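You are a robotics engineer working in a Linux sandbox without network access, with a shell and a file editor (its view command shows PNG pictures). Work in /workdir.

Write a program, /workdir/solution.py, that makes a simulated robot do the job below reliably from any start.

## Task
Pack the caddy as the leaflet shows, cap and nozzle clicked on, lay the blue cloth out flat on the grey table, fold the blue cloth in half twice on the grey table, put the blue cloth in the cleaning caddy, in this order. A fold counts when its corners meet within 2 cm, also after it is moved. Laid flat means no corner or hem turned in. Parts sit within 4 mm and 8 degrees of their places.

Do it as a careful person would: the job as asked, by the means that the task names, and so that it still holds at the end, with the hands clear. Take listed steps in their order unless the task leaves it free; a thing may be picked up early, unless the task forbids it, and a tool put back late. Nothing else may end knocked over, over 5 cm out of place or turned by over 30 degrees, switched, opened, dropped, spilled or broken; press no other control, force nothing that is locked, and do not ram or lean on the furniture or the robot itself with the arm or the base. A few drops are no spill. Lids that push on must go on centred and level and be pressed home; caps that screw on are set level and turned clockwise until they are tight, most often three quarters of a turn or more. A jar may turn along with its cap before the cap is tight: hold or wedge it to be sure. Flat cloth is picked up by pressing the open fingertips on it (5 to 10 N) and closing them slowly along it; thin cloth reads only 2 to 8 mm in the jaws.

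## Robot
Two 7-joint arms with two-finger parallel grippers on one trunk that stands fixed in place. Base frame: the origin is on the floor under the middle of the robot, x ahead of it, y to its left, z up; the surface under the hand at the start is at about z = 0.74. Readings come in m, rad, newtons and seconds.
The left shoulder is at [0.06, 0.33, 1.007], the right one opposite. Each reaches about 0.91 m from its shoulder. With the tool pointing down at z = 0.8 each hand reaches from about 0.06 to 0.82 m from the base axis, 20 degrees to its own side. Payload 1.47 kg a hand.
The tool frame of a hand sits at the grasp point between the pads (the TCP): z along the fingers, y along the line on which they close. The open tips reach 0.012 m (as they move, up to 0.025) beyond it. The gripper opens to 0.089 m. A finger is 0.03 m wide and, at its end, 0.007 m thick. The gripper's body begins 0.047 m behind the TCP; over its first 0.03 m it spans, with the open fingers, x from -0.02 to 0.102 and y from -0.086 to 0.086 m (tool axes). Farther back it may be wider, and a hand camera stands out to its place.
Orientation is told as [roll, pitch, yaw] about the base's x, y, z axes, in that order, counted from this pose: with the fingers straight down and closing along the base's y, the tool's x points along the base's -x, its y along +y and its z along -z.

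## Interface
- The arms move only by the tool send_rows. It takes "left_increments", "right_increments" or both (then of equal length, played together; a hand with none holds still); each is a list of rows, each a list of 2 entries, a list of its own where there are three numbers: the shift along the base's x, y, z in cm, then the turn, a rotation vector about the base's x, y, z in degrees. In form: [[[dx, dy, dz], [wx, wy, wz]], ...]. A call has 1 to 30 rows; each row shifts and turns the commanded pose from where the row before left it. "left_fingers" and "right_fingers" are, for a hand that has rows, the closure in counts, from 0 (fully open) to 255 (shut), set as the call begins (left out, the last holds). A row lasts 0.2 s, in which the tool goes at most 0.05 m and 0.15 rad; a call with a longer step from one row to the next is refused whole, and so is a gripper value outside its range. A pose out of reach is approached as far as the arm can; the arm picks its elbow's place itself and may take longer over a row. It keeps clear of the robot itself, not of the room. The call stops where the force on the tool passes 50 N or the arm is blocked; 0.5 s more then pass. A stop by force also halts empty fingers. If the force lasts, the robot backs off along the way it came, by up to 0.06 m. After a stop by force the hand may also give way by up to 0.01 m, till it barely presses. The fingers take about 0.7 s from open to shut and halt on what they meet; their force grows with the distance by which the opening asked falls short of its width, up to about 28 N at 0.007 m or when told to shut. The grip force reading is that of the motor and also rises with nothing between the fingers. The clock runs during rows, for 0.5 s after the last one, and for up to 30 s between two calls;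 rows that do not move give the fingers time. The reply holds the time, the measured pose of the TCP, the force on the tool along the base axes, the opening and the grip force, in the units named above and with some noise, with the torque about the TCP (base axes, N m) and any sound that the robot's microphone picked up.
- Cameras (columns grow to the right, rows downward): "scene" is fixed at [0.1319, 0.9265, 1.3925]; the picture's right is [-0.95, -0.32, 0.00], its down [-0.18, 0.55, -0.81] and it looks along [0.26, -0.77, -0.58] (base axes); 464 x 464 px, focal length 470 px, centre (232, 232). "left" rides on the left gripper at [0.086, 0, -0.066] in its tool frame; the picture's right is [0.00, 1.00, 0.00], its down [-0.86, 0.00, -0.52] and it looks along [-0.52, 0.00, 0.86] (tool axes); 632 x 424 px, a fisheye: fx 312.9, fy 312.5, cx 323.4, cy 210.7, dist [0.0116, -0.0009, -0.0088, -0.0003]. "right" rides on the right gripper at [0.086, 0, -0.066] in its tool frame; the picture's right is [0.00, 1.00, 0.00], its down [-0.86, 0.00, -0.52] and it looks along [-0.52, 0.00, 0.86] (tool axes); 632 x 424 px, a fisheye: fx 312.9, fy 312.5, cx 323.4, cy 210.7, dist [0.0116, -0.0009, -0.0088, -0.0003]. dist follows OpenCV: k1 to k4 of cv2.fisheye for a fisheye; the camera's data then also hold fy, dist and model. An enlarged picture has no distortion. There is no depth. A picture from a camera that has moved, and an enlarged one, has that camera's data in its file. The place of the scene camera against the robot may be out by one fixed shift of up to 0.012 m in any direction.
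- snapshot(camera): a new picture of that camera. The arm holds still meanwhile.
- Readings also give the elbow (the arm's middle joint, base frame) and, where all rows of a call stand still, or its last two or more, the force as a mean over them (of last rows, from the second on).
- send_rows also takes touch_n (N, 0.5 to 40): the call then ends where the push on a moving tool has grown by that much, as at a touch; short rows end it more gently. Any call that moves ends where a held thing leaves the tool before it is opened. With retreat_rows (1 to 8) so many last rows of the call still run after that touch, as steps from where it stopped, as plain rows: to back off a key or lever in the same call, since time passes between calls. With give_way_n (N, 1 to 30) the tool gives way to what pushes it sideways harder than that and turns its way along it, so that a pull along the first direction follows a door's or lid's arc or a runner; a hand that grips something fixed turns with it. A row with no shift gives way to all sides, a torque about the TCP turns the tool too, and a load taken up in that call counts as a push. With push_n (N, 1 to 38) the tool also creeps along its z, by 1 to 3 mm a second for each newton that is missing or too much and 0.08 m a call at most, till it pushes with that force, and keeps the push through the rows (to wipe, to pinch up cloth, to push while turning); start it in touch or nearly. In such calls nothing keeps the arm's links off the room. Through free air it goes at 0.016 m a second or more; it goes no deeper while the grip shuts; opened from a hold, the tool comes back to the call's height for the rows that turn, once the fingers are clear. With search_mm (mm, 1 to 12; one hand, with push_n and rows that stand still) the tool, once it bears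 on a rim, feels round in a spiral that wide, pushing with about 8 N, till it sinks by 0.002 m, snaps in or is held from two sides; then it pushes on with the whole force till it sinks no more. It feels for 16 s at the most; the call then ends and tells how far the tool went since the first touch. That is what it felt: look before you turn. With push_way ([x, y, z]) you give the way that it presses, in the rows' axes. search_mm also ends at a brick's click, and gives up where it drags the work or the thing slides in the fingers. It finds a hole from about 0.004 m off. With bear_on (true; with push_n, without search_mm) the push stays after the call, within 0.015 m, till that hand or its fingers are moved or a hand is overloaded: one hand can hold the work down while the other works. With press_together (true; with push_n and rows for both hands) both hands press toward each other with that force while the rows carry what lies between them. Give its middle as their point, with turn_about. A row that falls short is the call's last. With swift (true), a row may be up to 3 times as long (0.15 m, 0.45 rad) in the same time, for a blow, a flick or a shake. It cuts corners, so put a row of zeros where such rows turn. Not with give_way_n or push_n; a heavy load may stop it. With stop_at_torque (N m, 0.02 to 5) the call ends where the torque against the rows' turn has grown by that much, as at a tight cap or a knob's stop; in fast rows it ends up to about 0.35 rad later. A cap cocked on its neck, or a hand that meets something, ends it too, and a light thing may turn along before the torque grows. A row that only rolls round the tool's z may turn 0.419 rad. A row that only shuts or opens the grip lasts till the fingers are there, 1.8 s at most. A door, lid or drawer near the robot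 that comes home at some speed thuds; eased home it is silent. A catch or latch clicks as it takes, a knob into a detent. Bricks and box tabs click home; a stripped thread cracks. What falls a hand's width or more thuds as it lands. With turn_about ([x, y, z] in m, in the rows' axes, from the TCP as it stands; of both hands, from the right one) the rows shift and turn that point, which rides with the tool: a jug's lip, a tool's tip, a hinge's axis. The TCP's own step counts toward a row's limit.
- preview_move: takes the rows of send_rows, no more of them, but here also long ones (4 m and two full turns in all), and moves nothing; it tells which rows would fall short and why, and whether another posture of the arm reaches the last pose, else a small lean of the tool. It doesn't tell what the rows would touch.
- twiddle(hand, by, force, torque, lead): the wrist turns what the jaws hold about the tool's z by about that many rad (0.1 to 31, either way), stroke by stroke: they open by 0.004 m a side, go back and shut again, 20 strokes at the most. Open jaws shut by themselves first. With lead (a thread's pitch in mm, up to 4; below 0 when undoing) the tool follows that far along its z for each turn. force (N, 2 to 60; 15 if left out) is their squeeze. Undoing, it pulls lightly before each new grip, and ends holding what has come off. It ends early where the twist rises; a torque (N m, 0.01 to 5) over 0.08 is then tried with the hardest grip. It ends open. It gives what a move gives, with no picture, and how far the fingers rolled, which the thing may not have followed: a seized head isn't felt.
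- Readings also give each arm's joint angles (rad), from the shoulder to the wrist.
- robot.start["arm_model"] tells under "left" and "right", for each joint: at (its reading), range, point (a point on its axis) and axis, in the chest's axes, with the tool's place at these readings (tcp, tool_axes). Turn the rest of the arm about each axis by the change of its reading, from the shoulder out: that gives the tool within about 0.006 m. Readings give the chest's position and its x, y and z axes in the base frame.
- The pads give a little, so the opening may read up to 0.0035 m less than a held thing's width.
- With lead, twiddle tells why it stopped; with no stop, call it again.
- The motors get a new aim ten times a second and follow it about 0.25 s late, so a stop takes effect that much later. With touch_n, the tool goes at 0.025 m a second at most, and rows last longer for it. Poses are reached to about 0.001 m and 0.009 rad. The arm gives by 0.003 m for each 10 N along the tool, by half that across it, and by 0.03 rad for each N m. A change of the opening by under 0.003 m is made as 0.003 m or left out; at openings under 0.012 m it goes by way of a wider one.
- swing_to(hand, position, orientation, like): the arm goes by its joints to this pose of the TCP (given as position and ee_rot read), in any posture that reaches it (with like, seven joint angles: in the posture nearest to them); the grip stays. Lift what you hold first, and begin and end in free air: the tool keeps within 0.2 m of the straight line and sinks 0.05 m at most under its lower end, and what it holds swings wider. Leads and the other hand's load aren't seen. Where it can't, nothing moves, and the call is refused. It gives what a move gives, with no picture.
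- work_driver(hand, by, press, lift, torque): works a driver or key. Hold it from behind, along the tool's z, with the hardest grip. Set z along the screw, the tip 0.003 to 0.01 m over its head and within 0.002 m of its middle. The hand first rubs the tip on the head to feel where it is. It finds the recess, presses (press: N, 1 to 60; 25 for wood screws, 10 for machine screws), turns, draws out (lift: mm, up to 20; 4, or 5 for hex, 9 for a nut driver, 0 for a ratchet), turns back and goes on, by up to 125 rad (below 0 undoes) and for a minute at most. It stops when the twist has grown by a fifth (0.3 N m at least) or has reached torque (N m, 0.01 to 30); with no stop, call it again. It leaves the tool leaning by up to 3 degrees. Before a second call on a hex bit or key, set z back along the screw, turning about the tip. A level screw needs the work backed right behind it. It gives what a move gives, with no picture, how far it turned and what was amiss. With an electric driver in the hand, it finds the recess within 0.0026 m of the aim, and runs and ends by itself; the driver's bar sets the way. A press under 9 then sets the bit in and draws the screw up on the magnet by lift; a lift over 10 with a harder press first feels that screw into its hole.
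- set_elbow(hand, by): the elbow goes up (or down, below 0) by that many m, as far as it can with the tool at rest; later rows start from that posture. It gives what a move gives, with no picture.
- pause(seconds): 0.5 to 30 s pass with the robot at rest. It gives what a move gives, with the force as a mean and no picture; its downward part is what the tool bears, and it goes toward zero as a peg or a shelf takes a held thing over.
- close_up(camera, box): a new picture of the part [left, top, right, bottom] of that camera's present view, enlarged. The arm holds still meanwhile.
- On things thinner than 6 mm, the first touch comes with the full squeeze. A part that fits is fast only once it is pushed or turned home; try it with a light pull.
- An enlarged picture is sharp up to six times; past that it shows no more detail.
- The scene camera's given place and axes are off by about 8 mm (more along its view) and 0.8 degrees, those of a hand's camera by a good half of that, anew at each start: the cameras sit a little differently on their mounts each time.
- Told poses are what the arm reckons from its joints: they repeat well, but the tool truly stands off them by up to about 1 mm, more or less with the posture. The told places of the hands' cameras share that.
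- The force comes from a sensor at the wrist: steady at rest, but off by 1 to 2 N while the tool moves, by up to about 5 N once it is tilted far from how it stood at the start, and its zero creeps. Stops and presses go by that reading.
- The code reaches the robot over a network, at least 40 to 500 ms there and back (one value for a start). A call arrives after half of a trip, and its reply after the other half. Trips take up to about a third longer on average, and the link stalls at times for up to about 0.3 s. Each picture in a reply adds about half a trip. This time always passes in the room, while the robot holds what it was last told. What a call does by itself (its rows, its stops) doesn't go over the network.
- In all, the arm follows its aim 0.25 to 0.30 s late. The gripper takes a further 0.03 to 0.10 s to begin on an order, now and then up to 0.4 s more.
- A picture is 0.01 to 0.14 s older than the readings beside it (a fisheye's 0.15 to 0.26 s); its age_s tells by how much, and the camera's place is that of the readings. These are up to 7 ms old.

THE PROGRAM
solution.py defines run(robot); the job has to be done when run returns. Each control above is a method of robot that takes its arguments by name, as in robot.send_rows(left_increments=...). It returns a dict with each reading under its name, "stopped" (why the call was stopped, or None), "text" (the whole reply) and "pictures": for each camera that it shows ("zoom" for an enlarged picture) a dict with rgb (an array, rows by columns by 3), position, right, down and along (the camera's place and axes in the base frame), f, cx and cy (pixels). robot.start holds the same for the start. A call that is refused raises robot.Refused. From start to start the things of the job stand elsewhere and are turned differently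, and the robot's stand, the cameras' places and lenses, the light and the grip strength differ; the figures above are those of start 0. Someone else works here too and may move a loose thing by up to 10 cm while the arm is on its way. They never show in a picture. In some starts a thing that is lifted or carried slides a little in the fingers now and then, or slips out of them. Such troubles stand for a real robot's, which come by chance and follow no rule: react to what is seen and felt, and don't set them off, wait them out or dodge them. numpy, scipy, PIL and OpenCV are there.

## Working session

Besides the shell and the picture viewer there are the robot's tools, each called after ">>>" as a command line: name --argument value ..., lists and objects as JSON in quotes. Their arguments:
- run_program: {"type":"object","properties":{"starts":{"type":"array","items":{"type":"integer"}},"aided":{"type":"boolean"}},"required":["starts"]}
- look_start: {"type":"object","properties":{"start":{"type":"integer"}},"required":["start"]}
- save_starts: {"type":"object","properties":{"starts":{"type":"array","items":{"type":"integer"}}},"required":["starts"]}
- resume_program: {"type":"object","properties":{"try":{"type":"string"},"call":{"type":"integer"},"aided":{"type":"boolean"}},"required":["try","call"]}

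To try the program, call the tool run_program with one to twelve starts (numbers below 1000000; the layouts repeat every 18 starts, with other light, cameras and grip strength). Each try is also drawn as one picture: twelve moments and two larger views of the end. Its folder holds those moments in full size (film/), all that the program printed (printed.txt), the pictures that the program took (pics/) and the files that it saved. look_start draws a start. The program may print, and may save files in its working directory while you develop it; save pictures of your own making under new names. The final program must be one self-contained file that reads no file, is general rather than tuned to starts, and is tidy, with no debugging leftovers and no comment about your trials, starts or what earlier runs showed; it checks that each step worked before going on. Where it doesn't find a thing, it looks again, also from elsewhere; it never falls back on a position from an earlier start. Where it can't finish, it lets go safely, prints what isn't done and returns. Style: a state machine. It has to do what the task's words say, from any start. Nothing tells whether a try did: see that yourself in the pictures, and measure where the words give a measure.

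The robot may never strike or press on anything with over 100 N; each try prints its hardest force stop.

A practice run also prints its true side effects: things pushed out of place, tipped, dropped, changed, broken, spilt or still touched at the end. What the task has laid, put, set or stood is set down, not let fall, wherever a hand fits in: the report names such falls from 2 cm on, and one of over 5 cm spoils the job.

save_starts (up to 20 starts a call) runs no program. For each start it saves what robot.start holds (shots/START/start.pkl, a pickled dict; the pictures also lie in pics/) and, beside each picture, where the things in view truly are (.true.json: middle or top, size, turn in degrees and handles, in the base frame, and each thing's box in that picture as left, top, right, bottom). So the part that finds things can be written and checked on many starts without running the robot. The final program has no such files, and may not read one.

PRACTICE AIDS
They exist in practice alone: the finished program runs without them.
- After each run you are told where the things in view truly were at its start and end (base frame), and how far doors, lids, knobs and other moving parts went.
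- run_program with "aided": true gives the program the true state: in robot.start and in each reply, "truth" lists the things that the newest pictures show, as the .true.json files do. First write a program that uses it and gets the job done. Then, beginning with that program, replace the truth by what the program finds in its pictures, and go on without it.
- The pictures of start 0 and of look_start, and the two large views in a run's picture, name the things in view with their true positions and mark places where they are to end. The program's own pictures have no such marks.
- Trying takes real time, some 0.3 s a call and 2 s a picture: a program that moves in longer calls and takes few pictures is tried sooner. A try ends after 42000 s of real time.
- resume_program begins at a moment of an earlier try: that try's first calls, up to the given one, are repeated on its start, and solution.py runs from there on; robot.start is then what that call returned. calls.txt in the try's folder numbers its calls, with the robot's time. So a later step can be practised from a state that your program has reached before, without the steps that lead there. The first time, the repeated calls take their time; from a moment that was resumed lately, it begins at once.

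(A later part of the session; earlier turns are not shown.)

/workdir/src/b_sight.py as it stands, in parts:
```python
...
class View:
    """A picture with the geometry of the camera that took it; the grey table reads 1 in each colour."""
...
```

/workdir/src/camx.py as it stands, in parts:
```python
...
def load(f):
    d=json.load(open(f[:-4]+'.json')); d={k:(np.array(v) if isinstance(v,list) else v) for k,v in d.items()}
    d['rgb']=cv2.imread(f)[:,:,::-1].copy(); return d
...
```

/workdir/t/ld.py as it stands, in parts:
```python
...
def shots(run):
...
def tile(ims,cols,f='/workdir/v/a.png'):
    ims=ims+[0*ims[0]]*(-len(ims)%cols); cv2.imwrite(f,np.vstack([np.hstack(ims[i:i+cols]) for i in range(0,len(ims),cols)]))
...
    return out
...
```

```bash
cd /workdir; cat runs/021_start0/log.txt | cut -c1-260
```

```text
#0 t=0.0 real=0 LOOK_ROUND  | l [0.3803 0.094  1.0581] gap 88.7
      calib left [-4.   0.9  3.7] [ 0.31 -0.05 -0.35] met 0.83 [136.0606 135.491  111.9711]
      calib right [-3.5 -2.3 11.2] [ 0.13 -0.08  0.16] met 0.83 [138.4016 143.7217 125.9463]
      slab tan True [ 0.4743 -0.4311  0.769 ] 90 0.96
      slab wood True [0.4029 0.2542 0.758 ] 294 0.81
      parts blower s0.89 [0.5415 0.3199 0.7875] t0.0 ERR[ -2.5   4.9 -17.5] T0 | spray s0.74 [0.5221 0.175  0.7583] t90.0 ERR[0.1 3.  0.3] T90 | cap s0.67 [0.5048 0.2106 0.7539] t90.0 ERR[157.8   2.6 -19.2] T0 | nozzle s0.54 [0.4316 0.314  0.7459] t100.0 ERR[ 
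      parts blower s0.88 [0.5504 0.3152 0.7875] t0.0 ERR[  6.4   0.2 -17.5] T0 | spray s0.80 [0.5233 0.1752 0.7583] t90.0 ERR[1.3 3.2 0.3] T90 | cap s0.67 [0.5048 0.2106 0.7539] t90.0 ERR[157.8   2.6 -19.2] T0 | nozzle s0.47 [0.4422 0.3136 0.7639] t100.0 ERR[ 
#10 t=10.2 real=65 NEXT_PART  | l [0.3802 0.3301 1.0586] gap 88.7
#10 t=10.2 real=65 REACH_FOR_PART spray | l [0.3802 0.3301 1.0586] gap 88.7
      plan right g70/52 1.55: az300 ln-20 c0.57 o45 > az225 ln70 c0.51 o56 FINAL
      see spray s0.51 [0.5235 0.1684 0.7583] t90.0 ERR[ 1.5 -3.6  0.3] T90
      plan right g70/52 0.80: az294 ln-19 c0.07 o56 > az225 ln70 c0.51 o56 FINAL
#13 t=26.9 real=130 GRASP_PART spray | r [0.5358 0.1527 0.832 ] gap 88.7
#16 t=32.3 real=149 CARRY_PART spray | r [0.5249 0.1661 0.7721] gap 35.7
#17 t=38.4 real=186 AIM_PART spray | r [ 0.4086 -0.4631  0.868 ] gap 35.7
      held nominal spray s1.00 [ 0.3988 -0.4728  0.8653] t0.4 ERR[0.8 0.2 5.3] T0 | fit spray s0.27 [ 0.3986 -0.4729  0.865 ] t0.3 ERR[0.6 0.1 5. ] T0 d_tool [-0.2  0.1  0.2] dang 0.1
      seat True caddy s0.96 hole ERR[-0.8  0.7  0. ]
#18 t=38.4 real=191 SEAT_PART spray | r [ 0.4086 -0.4631  0.868 ] gap 35.7
   #20 send_rows STOP stopped in row 10 (right hand): the force on the tool changed by as much as was asked; the commanded pose now 
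      down 6.9 F [-2.1  0.5 -1.9]
#22 t=46.0 real=234 CHECK_SEAT spray | r [ 0.4064 -0.4593  0.8374] gap 56.8
#24 t=47.8 real=244 REACH_FOR_PART spray | r [ 0.4063 -0.4597  0.8378] gap 88.7
      plan right g0/66 0.21: az194 ln0 c0.00 o56 > az194 ln0 c0.00 o56 FINAL
      see None
#27 t=52.3 real=268 FIND_PART spray | r [ 0.3525 -0.5136  0.8955] gap 88.7
      slab tan True [ 0.474  -0.4311  0.769 ] 90 0.90
      parts blower s0.88 [0.5504 0.3152 0.7875] t0.0 ERR[  6.4   0.2 -17.5] T0 | spray s0.40 [ 0.3517 -0.5183  0.7985] t0.0 ERR[-1.3 -4.3  0.5] T0 | cap s0.69 [0.3473 0.2017 0.7718] t90.0 ERR[ 0.3 -6.3 -1.2] T0 | nozzle s0.58 [0.7603 0.3819 0.7459] t100.0 ERR[
#29 t=59.5 real=299 REACH_FOR_PART spray | r [ 0.3809 -0.4001  1.0589] gap 88.7
      plan NO PLAN
      see None
#33 t=71.9 real=357 FIND_PART spray | r [ 0.2495 -0.6401  1.0201] gap 88.7
      slab wood True [0.4028 0.2539 0.758 ] 294 0.81
      parts blower s0.88 [0.5501 0.3149 0.7875] t0.0 ERR[  6.1  -0.1 -17.5] T0 | spray s0.41 [0.3826 0.2036 0.7583] t90.0 ERR[ 29.6 717.6 -39.7] T0 | cap s0.69 [0.3473 0.2017 0.7718] t90.0 ERR[ 0.3 -6.3 -1.2] T0 | nozzle s0.46 [0.4401 0.3106 0.7459] t100.0 ERR
      slab wood True [0.4027 0.2542 0.758 ] 294 0.79
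      parts blower s0.89 [0.5411 0.3237 0.7875] t0.0 ERR[ -2.9   8.7 -17.5] T0 | spray s0.35 [0.3617 0.1766 0.7583] t90.0 ERR[  8.7 690.6 -39.7] T0 | cap s0.66 [0.343  0.2072 0.7719] t90.0 ERR[-4.  -0.8 -1.1] T0 | nozzle s0.51 [0.4317 0.3156 0.7459] t100.0 ERR
#37 t=82.4 real=404 REACH_FOR_PART spray | r [ 0.2495 -0.6402  1.0201] gap 88.7
      plan NO PLAN
      see None
#40 t=88.8 real=439 FIND_PART spray | r [ 0.2495 -0.6401  1.0201] gap 88.7
      slab wood True [0.4029 0.2538 0.758 ] 295 0.79
      parts blower s0.88 [0.5503 0.3148 0.7875] t0.0 ERR[  6.3  -0.2 -17.5] T0 | spray s0.35 [0.3617 0.1766 0.7583] t90.0 ERR[  8.7 690.6 -39.7] T0 | cap s0.66 [0.343  0.2072 0.7719] t90.0 ERR[-4.  -0.8 -1.1] T0 | nozzle s0.54 [0.4404 0.3128 0.7639] t100.0 ERR
      slab tan True [ 0.4734 -0.4269  0.769 ] 90 0.68
      parts blower s0.91 [0.5694 0.3529 0.766 ] t82.6 ERR[ 25.4  37.9 -39. ] T0 | spray s0.43 [0.3764 0.1873 0.7583] t90.0 ERR[ 23.4 701.3 -39.7] T0 | cap s0.79 [0.3476 0.2085 0.773 ] t0.0 ERR[0.6 0.5 0. ] T0 | nozzle s0.46 [ 0.7144 -0.3461  0.7459] t100.0 ERR
#44 t=98.3 real=478 REACH_FOR_PART spray | r [ 0.2494 -0.6402  1.0201] gap 88.7
      plan right g0/66 0.27: az285 ln0 c0.00 o56 > az300 ln0 c0.00 o56 FINAL
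      see None
#48 t=110.0 real=526 FIND_PART spray | r [ 0.3572 -0.6281  0.8849] gap 88.7
      slab tan True [ 0.4737 -0.4319  0.7689] 90 0.75
      parts blower s0.91 [0.5694 0.3529 0.766 ] t82.6 ERR[ 25.4  37.9 -39. ] T0 | spray s0.35 [ 0.3525 -0.513   0.7985] t0.0 ERR[-0.5  1.   0.5] T0 | cap s0.79 [0.3476 0.2085 0.773 ] t0.0 ERR[0.6 0.5 0. ] T0 | nozzle s0.65 [ 0.7479 -0.2725  0.7459] t100.0 ERR[
      slab tan True [ 0.4741 -0.4316  0.769 ] 90 0.89
      parts blower s0.91 [0.5694 0.3529 0.766 ] t82.6 ERR[ 25.4  37.9 -39. ] T0 | spray s0.41 [ 0.3521 -0.5182  0.7985] t0.0 ERR[-0.9 -4.2  0.5] T0 | cap s0.68 [0.347  0.1988 0.7719] t90.0 ERR[ 0.  -9.2 -1.1] T0 | nozzle s0.55 [0.7574 0.381  0.7459] t100.0 ERR
#52 t=120.5 real=576 REACH_FOR_PART spray | r [ 0.3809 -0.3999  1.0594] gap 88.7
      plan NO PLAN
      see None
#56 t=134.0 real=634 FIND_PART spray | r [ 0.2491 -0.6403  1.0193] gap 88.7
      slab wood True [0.4028 0.2538 0.758 ] 294 0.81
      parts blower s0.88 [0.5505 0.3147 0.7875] t0.0 ERR[  6.5  -0.3 -17.5] T0 | spray s0.41 [0.3468 0.2744 0.7583] t90.0 ERR[ -6.2 788.4 -39.7] T0 | cap s0.68 [0.347  0.1988 0.7719] t90.0 ERR[ 0.  -9.2 -1.1] T0 | nozzle s0.51 [0.4411 0.3132 0.7639] t100.0 ERR
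      slab wood True [0.4024 0.2543 0.758 ] 294 0.76
      parts blower s0.90 [0.554  0.308  0.7875] t0.0 ERR[ 10.   -7.  -17.5] T0 | spray s0.33 [0.3548 0.2487 0.7763] t90.0 ERR[  1.8 762.7 -21.7] T0 | cap s0.70 [0.3474 0.189  0.7539] t90.0 ERR[  0.4 -19.  -19.1] T0 | nozzle s0.56 [ 0.7733 -0.2717  0.7459] t100
#60 t=145.4 real=686 REACH_FOR_PART spray | r [ 0.2492 -0.6402  1.0193] gap 88.7
      plan NO PLAN
      see None
#63 t=152.5 real=719 FIND_PART spray | r [ 0.2492 -0.6402  1.0193] gap 88.7
      slab wood True [0.4028 0.254  0.758 ] 294 0.81
      parts blower s0.88 [0.5503 0.3149 0.7875] t0.0 ERR[  6.3  -0.1 -17.5] T0 | spray s0.33 [0.3548 0.2487 0.7763] t90.0 ERR[  1.8 762.7 -21.7] T0 | cap s0.70 [0.3474 0.189  0.7539] t90.0 ERR[  0.4 -19.  -19.1] T0 | nozzle s0.50 [0.4385 0.3105 0.7459] t100.0 
      slab wood True [0.4026 0.2543 0.758 ] 294 0.79
      parts blower s0.91 [0.5543 0.3081 0.7875] t0.0 ERR[ 10.3  -6.9 -17.5] T0 | spray s0.34 [0.3609 0.2456 0.7763] t90.0 ERR[  7.9 759.6 -21.7] T0 | cap s0.70 [0.3463 0.1893 0.7539] t90.0 ERR[ -0.7 -18.7 -19.2] T0 | nozzle s0.55 [ 0.7602 -0.2753  0.7459] t100
      slab wood True [0.4034 0.2534 0.758 ] 114 0.78
      parts blower s0.89 [0.5412 0.3228 0.7875] t0.0 ERR[ -2.8   7.8 -17.5] T0 | spray s0.37 [0.3623 0.1757 0.7583] t90.0 ERR[  9.3 689.7 -39.7] T0 | cap s0.66 [0.3433 0.2082 0.773 ] t0.0 ERR[-3.7  0.2  0. ] T0 | nozzle s0.51 [ 0.7287 -0.4352  0.7459] t100.0 E
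      slab tan True [ 0.4733 -0.4252  0.769 ] 90 0.66
      parts blower s0.91 [0.5684 0.3532 0.766 ] t82.6 ERR[ 24.4  38.2 -39. ] T0 | spray s0.43 [0.3763 0.188  0.7583] t90.0 ERR[ 23.3 702.  -39.7] T0 | cap s0.78 [0.3465 0.209  0.773 ] t0.0 ERR[-0.5  1.   0. ] T0 | nozzle s0.42 [ 0.7132 -0.3453  0.7459] t100.0 
      slab wood False
      parts blower s0.86 [0.5457 0.3067 0.7875] t0.0 ERR[  1.7  -8.3 -17.5] T0 | spray s0.40 [0.3608 0.2496 0.7763] t90.0 ERR[  7.8 763.6 -21.7] T0 | cap s0.65 [0.3345 0.1851 0.7539] t90.0 ERR[-12.5 -22.9 -19.2] T0 | nozzle s0.47 [0.3765 0.187  0.7639] t100.0 
      slab tan True [ 0.474  -0.4319  0.769 ] 90 0.65
      parts blower s0.87 [0.5439 0.3403 0.784 ] t82.6 ERR[ -0.1  25.3 -21. ] T0 | spray s0.48 [0.3273 0.1761 0.7583] t90.0 ERR[-25.7 690.1 -39.7] T0 | cap s0.64 [0.3472 0.2039 0.7719] t90.0 ERR[ 0.2 -4.1 -1.1] T0 | nozzle s0.64 [ 0.7557 -0.3524  0.7459] t100.0
#75 t=190.2 real=882 REACH_FOR_PART spray | r [ 0.5406 -0.1502  1.06  ] gap 88.7
      plan NO PLAN
      see None
#79 t=209.2 real=956 FIND_PART spray | r [ 0.2504 -0.6396  1.0194] gap 88.7
      slab tan True [ 0.4734 -0.4265  0.769 ] 90 0.66
      parts blower s0.91 [0.5695 0.3534 0.766 ] t82.6 ERR[ 25.5  38.4 -39. ] T0 | spray s0.41 [0.3764 0.1878 0.7583] t90.0 ERR[ 23.4 701.8 -39.7] T0 | cap s0.77 [0.3465 0.2088 0.773 ] t0.0 ERR[-0.5  0.8  0. ] T0 | nozzle s0.48 [ 0.7125 -0.3502  0.7459] t100.0 
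      slab wood True [0.4031 0.2543 0.758 ] 294 0.81
      parts blower s0.88 [0.5505 0.3152 0.7875] t0.0 ERR[  6.5   0.2 -17.5] T0 | spray s0.41 [0.3764 0.1878 0.7583] t90.0 ERR[ 23.4 701.8 -39.7] T0 | cap s0.77 [0.3465 0.2088 0.773 ] t0.0 ERR[-0.5  0.8  0. ] T0 | nozzle s0.53 [0.4404 0.313  0.7639] t100.0 ERR[
      slab wood True [0.4023 0.2535 0.758 ] 294 0.82
      parts blower s0.89 [0.5411 0.3231 0.7875] t0.0 ERR[ -2.9   8.1 -17.5] T0 | spray s0.37 [0.363  0.1762 0.7583] t90.0 ERR[ 10.  690.2 -39.7] T0 | cap s0.69 [0.3439 0.2086 0.773 ] t0.0 ERR[-3.1  0.6  0. ] T0 | nozzle s0.46 [0.3485 0.2675 0.7639] t100.0 ERR[
      slab wood True [0.4025 0.2545 0.758 ] 294 0.77
      parts blower s0.89 [0.5545 0.3084 0.7875] t0.0 ERR[ 10.5  -6.6 -17.5] T0 | spray s0.34 [0.3552 0.2486 0.7763] t90.0 ERR[  2.2 762.6 -21.7] T0 | cap s0.69 [0.3467 0.189  0.7539] t90.0 ERR[ -0.3 -19.  -19.2] T0 | nozzle s0.62 [ 0.7655 -0.2611  0.7459] t100
      slab wood False
      parts blower s0.87 [0.5464 0.3067 0.7875] t0.0 ERR[  2.4  -8.3 -17.5] T0 | spray s0.41 [0.3613 0.2491 0.7763] t90.0 ERR[  8.3 763.1 -21.7] T0 | cap s0.64 [0.3344 0.1858 0.7539] t90.0 ERR[-12.6 -22.2 -19.1] T0 | nozzle s0.46 [0.5447 0.3426 0.7459] t100.0 
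      slab tan True [ 0.474  -0.4321  0.769 ] 90 0.63
      parts blower s0.87 [0.5433 0.3407 0.784 ] t82.6 ERR[ -0.7  25.7 -21. ] T0 | spray s0.47 [0.3227 0.1762 0.7583] t90.0 ERR[-30.3 690.2 -39.7] T0 | cap s0.64 [0.3466 0.2039 0.7719] t90.0 ERR[-0.4 -4.1 -1.1] T0 | nozzle s0.71 [ 0.751  -0.3527  0.7459] t100.0
#91 t=246.4 real=1133 REACH_FOR_PART spray | r [ 0.5401 -0.1498  1.0603] gap 88.7
      plan right g0/66 0.21: az255 ln0 c0.00 o56 > az270 ln0 c0.00 o56 FINAL
      see None
#95 t=258.2 real=1186 FIND_PART spray | r [ 0.2989 -0.6053  0.8849] gap 88.7
      slab tan True [ 0.4734 -0.4324  0.7689] 90 0.63
      parts blower s0.87 [0.5433 0.3407 0.784 ] t82.6 ERR[ -0.7  25.7 -21. ] T0 | spray s0.37 [ 0.3521 -0.5132  0.7985] t0.0 ERR[-0.9  0.8  0.5] T0 | cap s0.64 [0.3466 0.2039 0.7719] t90.0 ERR[-0.4 -4.1 -1.1] T0 | nozzle s0.62 [ 0.7475 -0.2726  0.7459] t100.0 
      slab tan True [ 0.4741 -0.4314  0.769 ] 90 0.90
      parts blower s0.87 [0.5433 0.3407 0.784 ] t82.6 ERR[ -0.7  25.7 -21. ] T0 | spray s0.40 [ 0.3519 -0.5181  0.7985] t0.0 ERR[-1.1 -4.1  0.5] T0 | cap s0.69 [0.3476 0.1998 0.7719] t90.0 ERR[ 0.6 -8.2 -1.1] T0 | nozzle s0.56 [0.7571 0.3874 0.7459] t100.0 ERR
      slab tan True [ 0.4743 -0.4321  0.769 ] 90 0.67
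      parts blower s0.87 [0.5438 0.3394 0.784 ] t82.6 ERR[ -0.2  24.4 -21. ] T0 | spray s0.41 [ 0.2986 -0.6058  0.7935] t0.0 ERR[-54.4 -91.8  -4.5] T0 | cap s0.63 [0.3475 0.2023 0.7719] t90.0 ERR[ 0.5 -5.7 -1.1] T0 | nozzle s0.64 [ 0.7498 -0.3528  0.7459] t100
      slab tan True [ 0.4733 -0.4269  0.769 ] 90 0.65
      parts blower s0.91 [0.5693 0.353  0.766 ] t82.6 ERR[ 25.3  38.  -39. ] T0 | spray s0.41 [ 0.2986 -0.6058  0.7935] t0.0 ERR[-54.4 -91.8  -4.5] T0 | cap s0.79 [0.3469 0.2083 0.773 ] t0.0 ERR[-0.1  0.3  0. ] T0 | nozzle s0.53 [ 0.7227 -0.3473  0.7459] t100.
      slab wood True [0.4029 0.2539 0.758 ] 294 0.81
      parts blower s0.90 [0.5412 0.3231 0.7875] t0.0 ERR[ -2.8   8.1 -17.5] T0 | spray s0.41 [ 0.2986 -0.6058  0.7935] t0.0 ERR[-54.4 -91.8  -4.5] T0 | cap s0.66 [0.3428 0.2068 0.7719] t90.0 ERR[-4.2 -1.2 -1.1] T0 | nozzle s0.49 [ 0.7269 -0.4356  0.7459] t100.
      slab wood True [0.4027 0.2537 0.758 ] 294 0.82
      parts blower s0.88 [0.5504 0.3147 0.7875] t0.0 ERR[  6.4  -0.3 -17.5] T0 | spray s0.41 [ 0.2986 -0.6058  0.7935] t0.0 ERR[-54.4 -91.8  -4.5] T0 | cap s0.66 [0.3428 0.2068 0.7719] t90.0 ERR[-4.2 -1.2 -1.1] T0 | nozzle s0.63 [ 0.7432 -0.3466  0.7459] t100.
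      slab wood True [0.4024 0.2547 0.758 ] 294 0.80
      parts blower s0.90 [0.5539 0.3085 0.7875] t0.0 ERR[  9.9  -6.5 -17.5] T0 | spray s0.41 [ 0.2986 -0.6058  0.7935] t0.0 ERR[-54.4 -91.8  -4.5] T0 | cap s0.68 [0.3462 0.1894 0.7539] t90.0 ERR[ -0.8 -18.6 -19.2] T0 | nozzle s0.61 [ 0.7556 -0.2798  0.7459] t1
      slab wood False
      parts blower s0.86 [0.5461 0.3069 0.7875] t0.0 ERR[  2.1  -8.1 -17.5] T0 | spray s0.41 [ 0.2986 -0.6058  0.7935] t0.0 ERR[-54.4 -91.8  -4.5] T0 | cap s0.64 [0.3352 0.1862 0.7538] t90.0 ERR[-11.8 -21.8 -19.2] T0 | nozzle s0.61 [ 0.7556 -0.2798  0.7459] t1
#112 t=315.8 real=1430 FIND_PART spray | r [ 0.2501 -0.6401  1.0203] gap 88.7
GIVEUP could not find the spray
```

```bash
cd /workdir; cat >> t/ld.py <<'EOF'
def views(run):
    """call number -> (View, truth dict)"""
    V=pickle.load(open(f'/workdir/runs/{run}/views.pkl','rb')); S={s['n']:s for s in shots(run)}; out={}
    for n,h,tool,gap,m,g,T in V:
        v=View(S[n]['pic'],tool,m,g,gap); v.file=S[n]['file']; v.hand=h; out[n]=(v,{t['name']:t for t in (T or []) if 'centre' in t})
    return out
def plain(v,size=400):
    im=np.uint8(np.clip(v.rgb*140,0,255))[:,:,::-1].copy(); k=size/max(im.shape[:2]); im=cv2.resize(im,None,fx=k,fy=k,interpolation=cv2.INTER_AREA)
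    return cv2.copyMakeBorder(im,0,size-im.shape[0],0,size-im.shape[1],cv2.BORDER_CONSTANT)
def label(im,t): cv2.putText(im,str(t),(3,14),0,.5,(0,0,0),3); cv2.putText(im,str(t),(3,14),0,.5,(255,255,255),1); return im
EOF
cat > t/vw.py <<'EOF'
exec(open('/workdir/t/ld.py').read())
ims=[]
for a in sys.argv[3:]:
    run,ns=a.split(':'); V=views(run)
    for n in ns.split(','):
        n=min(V,key=lambda k:abs(k-int(n))); ims.append(label(plain(V[n][0],int(sys.argv[2])),f'{run} #{n}'))
tile(ims,int(sys.argv[1]))
EOF
for s in 3 7; do grep -v "parts \|slab" runs/021_start$s/log.txt | head -60 | cut -c1-200; done; python3 t/vw.py 4 400 021_start0:13,18,24,26
```

```text
#0 t=0.0 real=0 LOOK_ROUND  | l [0.3861 0.0645 1.0747] gap 88.8
      calib left [ 1.  -0.2  2. ] [-0.14  0.13 -0.05] met 1.00 [139.5123 131.0103 109.3014]
      calib right [-0.8 -1.4 -1. ] [ 0.1  -0.17 -0.14] met 0.89 [161.5043 148.4684 124.3937]
#10 t=11.1 real=70 NEXT_PART  | l [0.3804 0.3294 1.0589] gap 88.8
#10 t=11.1 real=70 REACH_FOR_PART spray | l [0.3804 0.3294 1.0589] gap 88.8
      plan right g0/66 0.51: az345 ln0 c0.09 o56 > az255 ln0 c0.00 o56 FINAL
      see spray s0.83 [0.4747 0.2114 0.8115] t0.0 ERR[ 1.7 -0.6  0.5] T0
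      plan right g0/66 0.29: az344 ln0 c0.08 o56 > az255 ln0 c0.00 o56 FINAL
#13 t=28.5 real=132 GRASP_PART spray | r [0.4766 0.2042 0.886 ] gap 88.8
#16 t=35.0 real=157 CARRY_PART spray | r [0.4745 0.2112 0.8388] gap 35.6
#17 t=41.1 real=196 AIM_PART spray | r [ 0.4253 -0.5841  0.9345] gap 35.6
      held nominal spray s1.00 [ 0.4253 -0.5844  0.9072] t0.3 ERR[-0.7 -1.4  3.2] T0 | fit spray s0.34 [ 0.4252 -0.5847  0.9059] t0.4 ERR[-0.8 -1.7  1.9] T0 d_tool [0.3 0.  1.3] dang 0.1
      seat True caddy s0.79 hole ERR[-0.9 -1.7 -0.1]
#18 t=41.1 real=201 SEAT_PART spray | r [ 0.4253 -0.5841  0.9345] gap 35.6
   #20 send_rows STOP stopped in row 10 (right hand): the force on the tool changed by as much as was asked; the commanded pose now 
      down 5.2 F [-0.2 -0.2  0.1]
#22 t=49.9 real=242 CHECK_SEAT spray | r [ 0.4229 -0.5869  0.9047] gap 56.8
#24 t=51.8 real=251 REACH_FOR_PART spray | r [ 0.4229 -0.5869  0.9044] gap 88.8
      plan right g0/66 0.04: az255 ln0 c0.00 o56 > az255 ln0 c0.00 o56 FINAL
      see None
#27 t=54.5 real=269 FIND_PART spray | r [ 0.4232 -0.5877  0.8932] gap 88.8
#31 t=68.3 real=335 REACH_FOR_PART spray | r [ 0.3799 -0.4002  1.0587] gap 88.8
      plan NO PLAN
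      see None
#35 t=82.8 real=393 FIND_PART spray | r [ 0.25   -0.6403  1.0204] gap 88.8
#39 t=93.0 real=443 REACH_FOR_PART spray | r [ 0.2501 -0.6402  1.0204] gap 88.8
      plan NO PLAN
      see None
#42 t=103.5 real=495 FIND_PART spray | r [ 0.2501 -0.6403  1.0205] gap 88.8
#50 t=131.1 real=602 REACH_FOR_PART spray | r [ 0.25   -0.6403  1.0208] gap 88.8
      plan right g-90/50 2.09: az345 ln0 c0.50 o45 > az300 ln0 c0.00 o56 @0.59,-0.05
      see None
#55 t=148.9 real=679 FIND_PART spray | r [0.2395 0.2557 0.8337] gap 88.8
#73 t=213.8 real=937 FIND_PART spray | r [ 0.4601 -0.5807  1.0591] gap 88.8
#77 t=223.7 real=980 REACH_FOR_PART spray | r [ 0.4602 -0.5805  1.059 ] gap 88.8
      plan NO PLAN
      see None
#81 t=236.0 real=1035 FIND_PART spray | r [ 0.2502 -0.6399  1.0208] gap 88.8
#87 t=255.1 real=1120 REACH_FOR_PART spray | r [ 0.2502 -0.6399  1.0207] gap 88.8
      plan NO PLAN
      see None
#90 t=264.4 real=1156 FIND_PART spray | r [ 0.2502 -0.6399  1.0207] gap 88.8
#98 t=290.3 real=1265 REACH_FOR_PART spray | r [ 0.2503 -0.6399  1.0208] gap 88.8
      plan NO PLAN
      see None
#101 t=299.0 real=1300 FIND_PART spray | r [ 0.2502 -0.6399  1.0207] gap 88.8
#113 t=339.4 real=1458 REACH_FOR_PART spray | r [ 0.5399 -0.1499  1.0589] gap 88.8
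      plan NO PLAN
      see spray s0.60 [ 0.4263 -0.5569  0.8225] t0.0 ERR[ 2.3 29.1 24.5] T0
      seated False spray s0.60 [ 0.4263 -0.5569  0.8225] t0.0 ERR[ 2.3 29.1 24.5] T0 off [ 0.8 28.2 24. ]
      plan right g0/66 0.06: az300 ln0 c0.00 o56 > az300 ln0 c0.00 o56 FINAL
#116 t=354.6 real=1490 REACH_FOR_PART spray | r [ 0.3578 -0.6257  0.8762] gap 88.8
      plan right g0/66 0.06: az300 ln0 c0.00 o56 > az300 ln0 c0.00 o56 FINAL
      see spray s0.42 [ 0.4245 -0.5865  0.7985] t0.0 ERR[ 0.5 -0.5  0.5] T0
      seated True spray s0.42 [ 0.4245 -0.5865  0.7985] t0.0 ERR[ 0.5 -0.5  0.5] T0 off [-1.1 -1.4 -0. ]
#118 t=357.5 real=1497 NEXT_PART spray | r [ 0.4262 -0.5572  0.9146] gap 88.8
#118 t=357.5 real=1497 FIND_PART brush | r [ 0.4262 -0.5572  0.9146] gap 88.8
#120 t=361.6 real=1509 REACH_FOR_PART brush | r [ 0.4262 -0.5572  0.9146] gap 88.8
      plan right g38/54 0.65: az360 ln38 c0.13 o36 > az255 ln38 c0.13 o36 FINAL
      see brush s0.55 [0.4204 0.249  0.802 ] t0.0 ERR[ 0.4  0.  -0. ] T0
#0 t=0.0 real=0 LOOK_ROUND  | l [0.483  0.1102 1.0089] gap 88.7
      calib left [-0.3 -0.4  5.6] [ 0.11 -0.1  -0.17] met 1.00 [160.3324 151.3005 126.5335]
      calib right [ 7.6 -2.7  2.2] [ 0.49  0.02 -0.21] met 0.90 [174.4069 173.3263 152.5506]
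#10 t=13.4 real=79 NEXT_PART  | l [0.3802 0.3298 1.0582] gap 88.7
#10 t=13.4 real=79 REACH_FOR_PART spray | l [0.3802 0.3298 1.0582] gap 88.7
      plan left g40/60 0.73: az285 ln40 c0.14 o56 > az255 ln40 c0.14 o56 FINAL
      see spray s0.59 [0.4352 0.3591 0.8115] t0.1 ERR[0.2 0.1 0.5] T0
      plan left g40/60 0.69: az285 ln40 c0.14 o56 > az255 ln40 c0.14 o56 FINAL
#13 t=29.0 real=142 GRASP_PART spray | l [0.4225 0.409  0.8763] gap 88.7
#16 t=36.1 real=175 CARRY_PART spray | l [0.4336 0.3659 0.826 ] gap 35.5
#18 t=45.1 real=232 AIM_PART spray | l [ 0.3039 -0.4043  0.9068] gap 35.5
      held nominal spray s1.00 [ 0.3021 -0.411   0.8922] t0.1 ERR[0.1 0.  0.2] T0 | fit spray s0.81 [ 0.3024 -0.4106  0.891 ] t0.8 ERR[ 0.4  0.4 -1. ] T0 d_tool [-1.1 -0.2  0.6] dang 0.8
      seat True caddy s0.99 hole ERR[ 1.7 -1.1 -0. ]
#19 t=45.1 real=237 SEAT_PART spray | l [ 0.3039 -0.4043  0.9068] gap 35.5
   #21 send_rows STOP stopped in row 10 (left hand): the force on the tool changed by as much as was asked; the commanded pose now l
      down 2.1 F [ 0.3  0.5 -1.4]
#23 t=55.1 real=290 CHECK_SEAT spray | l [ 0.3037 -0.4044  0.873 ] gap 56.8
      seated True spray s0.98 [ 0.291  -0.4535  0.7977] t1.8 ERR[ 1.  -1.5 -0.3] T0 off [ 0.3 -1.  -0.8]
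#25 t=57.0 real=302 NEXT_PART spray | l [ 0.3034 -0.4044  0.873 ] gap 88.7
#25 t=57.0 real=302 FIND_PART brush | l [ 0.3034 -0.4044  0.873 ] gap 88.7
#27 t=64.1 real=334 REACH_FOR_PART brush | l [0.3797 0.3295 1.0598] gap 88.7
      plan left g38/54 0.71: az285 ln38 c0.13 o36 > az255 ln38 c0.13 o36 FINAL
      see brush s0.69 [0.5305 0.314  0.802 ] t0.0 ERR[ 0.5 -0.  -0. ] T0
      plan left g38/54 0.71: az285 ln37 c0.13 o36 > az255 ln38 c0.13 o36 FINAL
#29 t=73.2 real=373 GRASP_PART brush | l [0.519  0.3644 0.8618] gap 88.7
#32 t=81.4 real=407 CARRY_PART brush | l [0.5287 0.3216 0.8105] gap 16.7
   #33 send_rows TEXT left hand out of reach, approached as far as the arm can: row 21 (row 21: joint 1 at its end (1 is at the shoulder); short by 0.037 m and 0.07 rad)
   #34 send_rows TEXT left hand out of reach, approached as far as the arm can: row 1 (row 1: joint 1 at its end (1 is at the shoulder); short by 0.044 m and 0.105 rad)
      NOT ARRIVED left [125.  123.7 -19.1] q [ 3.06  -1.449 -1.583  1.6   -1.688  0.97  -0.253] want [ 1.0534  0.772   0.      1.2936  0.7276  0.7082 -1.2566]
#34 t=89.2 real=464 REPLAN_CARRY brush | l [ 0.4977 -0.2339  0.8866] gap 16.7
#34 t=89.2 real=464 CARRY_PART brush | l [ 0.4977 -0.2339  0.8866] gap 16.7
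   #35 send_rows TEXT left hand out of reach, approached as far as the arm can: row 16 (row 16: joint 1 at its end (1 is at the shoulder); short by 0.026 m and 0.07 rad)
   #36 send_rows TEXT left hand out of reach, approached as far as the arm can: row 1 (row 1: joint 1 at its end (1 is at the shoulder); short by 0.019 m and 0.122 rad)
      NOT ARRIVED left [-76.8  89.4  -6.4] q [ 3.061 -1.862 -1.543  2.244 -2.768  1.197  0.417] want [ 1.1789  0.651  -0.0002  1.5861  0.3198  0.2582 -0.413 ]
#36 t=95.4 real=495 REPLAN_CARRY brush | l [ 0.2712 -0.2682  0.8993] gap 16.7
#36 t=95.4 real=496 CARRY_PART brush | l [ 0.2712 -0.2682  0.8993] gap 16.7
   #37 send_rows TEXT left hand out of reach, approached as far as the arm can: row 18 (row 18: joint 1 at its end (1 is at the shoulder); short by 0.031 m and 0.07 rad)
   #38 send_rows TEXT left hand out of reach, approached as far as the arm can: row 1 (row 1: joint 1 at its end (1 is at the shoulder); short by 0.021 m and 0.122 rad)
      NOT ARRIVED left [-45.4 128.1  -1.8] q [ 3.06  -1.271 -1.546  2.093 -2.019  1.168  0.134] want [ 1.0534  0.772   0.      1.2936  0.7276  0.7082 -1.2566]
#38 t=102.1 real=538 REPLAN_CARRY brush | l [ 0.3273 -0.2295  0.9039] gap 16.7
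#38 t=102.1 real=538 CARRY_PART brush | l [ 0.3273 -0.2295  0.9039] gap 16.7
   #39 send_rows TEXT left hand out of reach, approached as far as the arm can: row 9 (row 9: joint 1 at its end (1 is at the shoulder); short by 0.044 m and 0.07 rad)
   #40 send_rows TEXT left hand out of reach, approached as far as the arm can: row 1 (row 1: joint 1 at its end (1 is at the shoulder); short by 0.023 m and 0.122 rad)
      NOT ARRIVED left [-66.9 123.9  -0.2] q [ 3.06  -1.321 -1.56   2.258 -2.332  1.206  0.599] want [ 1.1789  0.651  -0.0002  1.5861  0.3198  0.2582 -0.413 ]
#40 t=106.7 real=563 REPLAN_CARRY brush | l [ 0.2811 -0.2337  0.9055] gap 16.7
#40 t=106.7 real=564 CARRY_PART brush | l [ 0.2811 -0.2337  0.9055] gap 16.7
   #41 send_rows TEXT left hand out of reach, approached as far as the arm can: row 11 (row 11: joint 1 at its end (1 is at the shoulder); short by 0.008 m and 0.017 rad)
   #42 send_rows TEXT left hand out of reach, approached as far as the arm can: row 1 (row 1: joint 1 at its end (1 is at the shoulder); short by 0.02 m and 0.087 rad)
      NOT ARRIVED left [-42.1 145.8   0.8] q [ 3.06  -1.115 -1.574  2.093 -1.88   1.164  0.274] want [ 1.0534  0.772   0.      1.2936  0.7276  0.7082 -1.2566]
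#42 t=112.0 real=592 REPLAN_CARRY brush | l [ 0.3306 -0.2118  0.9065] gap 16.7
#42 t=112.0 real=593 CARRY_PART brush | l [ 0.3306 -0.2118  0.9065] gap 16.7
   #43 send_rows TEXT left hand out of reach, approached as far as the arm can: row 7 (row 7: joint 1 at its end (1 is at the shoulder); short by 0.023 m and 0.017 rad)
   #44 send_rows TEXT left hand out of reach, approached as far as the arm can: row 1 (row 1: joint 1 at its end (1 is at the shoulder); short by 0.028 m and 0.122 rad)
      NOT ARRIVED left [-59.6 129.7   0.1] q [ 3.061 -1.276 -1.553  2.239 -2.244  1.22   0.646] want [ 1.1789  0.651  -0.0002  1.5861  0.3198  0.2582 -0.413 ]
#44 t=116.5 real=621 REPLAN_CARRY brush | l [ 0.2884 -0.2279  0.9058] gap 16.7
#44 t=116.5 real=622 CARRY_PART brush | l [ 0.2884 -0.2279  0.9058] gap 16.7
   #45 send_rows TEXT left hand out of reach, approached as far as the arm can: row 11 (row 11: joint 1 at its end (1 is at the shoulder); short by 0.013 m and 0.035 rad)
   #46 send_rows TEXT left hand out of reach, approached as far as the arm can: row 1 (row 1: joint 1 at its end (1 is at the shoulder); short by 0.025 m and 0.105 rad)
      NOT ARRIVED left [-48.6 150.6   0.8] q [ 3.061 -1.155 -1.541  2.121 -1.913  1.241  0.311] want [ 1.0534  0.772   0.      1.2936  0.7276  0.7082 -1.2566]
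#46 t=121.7 real=654 REPLAN_CARRY brush | l [ 0.3241 -0.207   0.9065] gap 16.7
```

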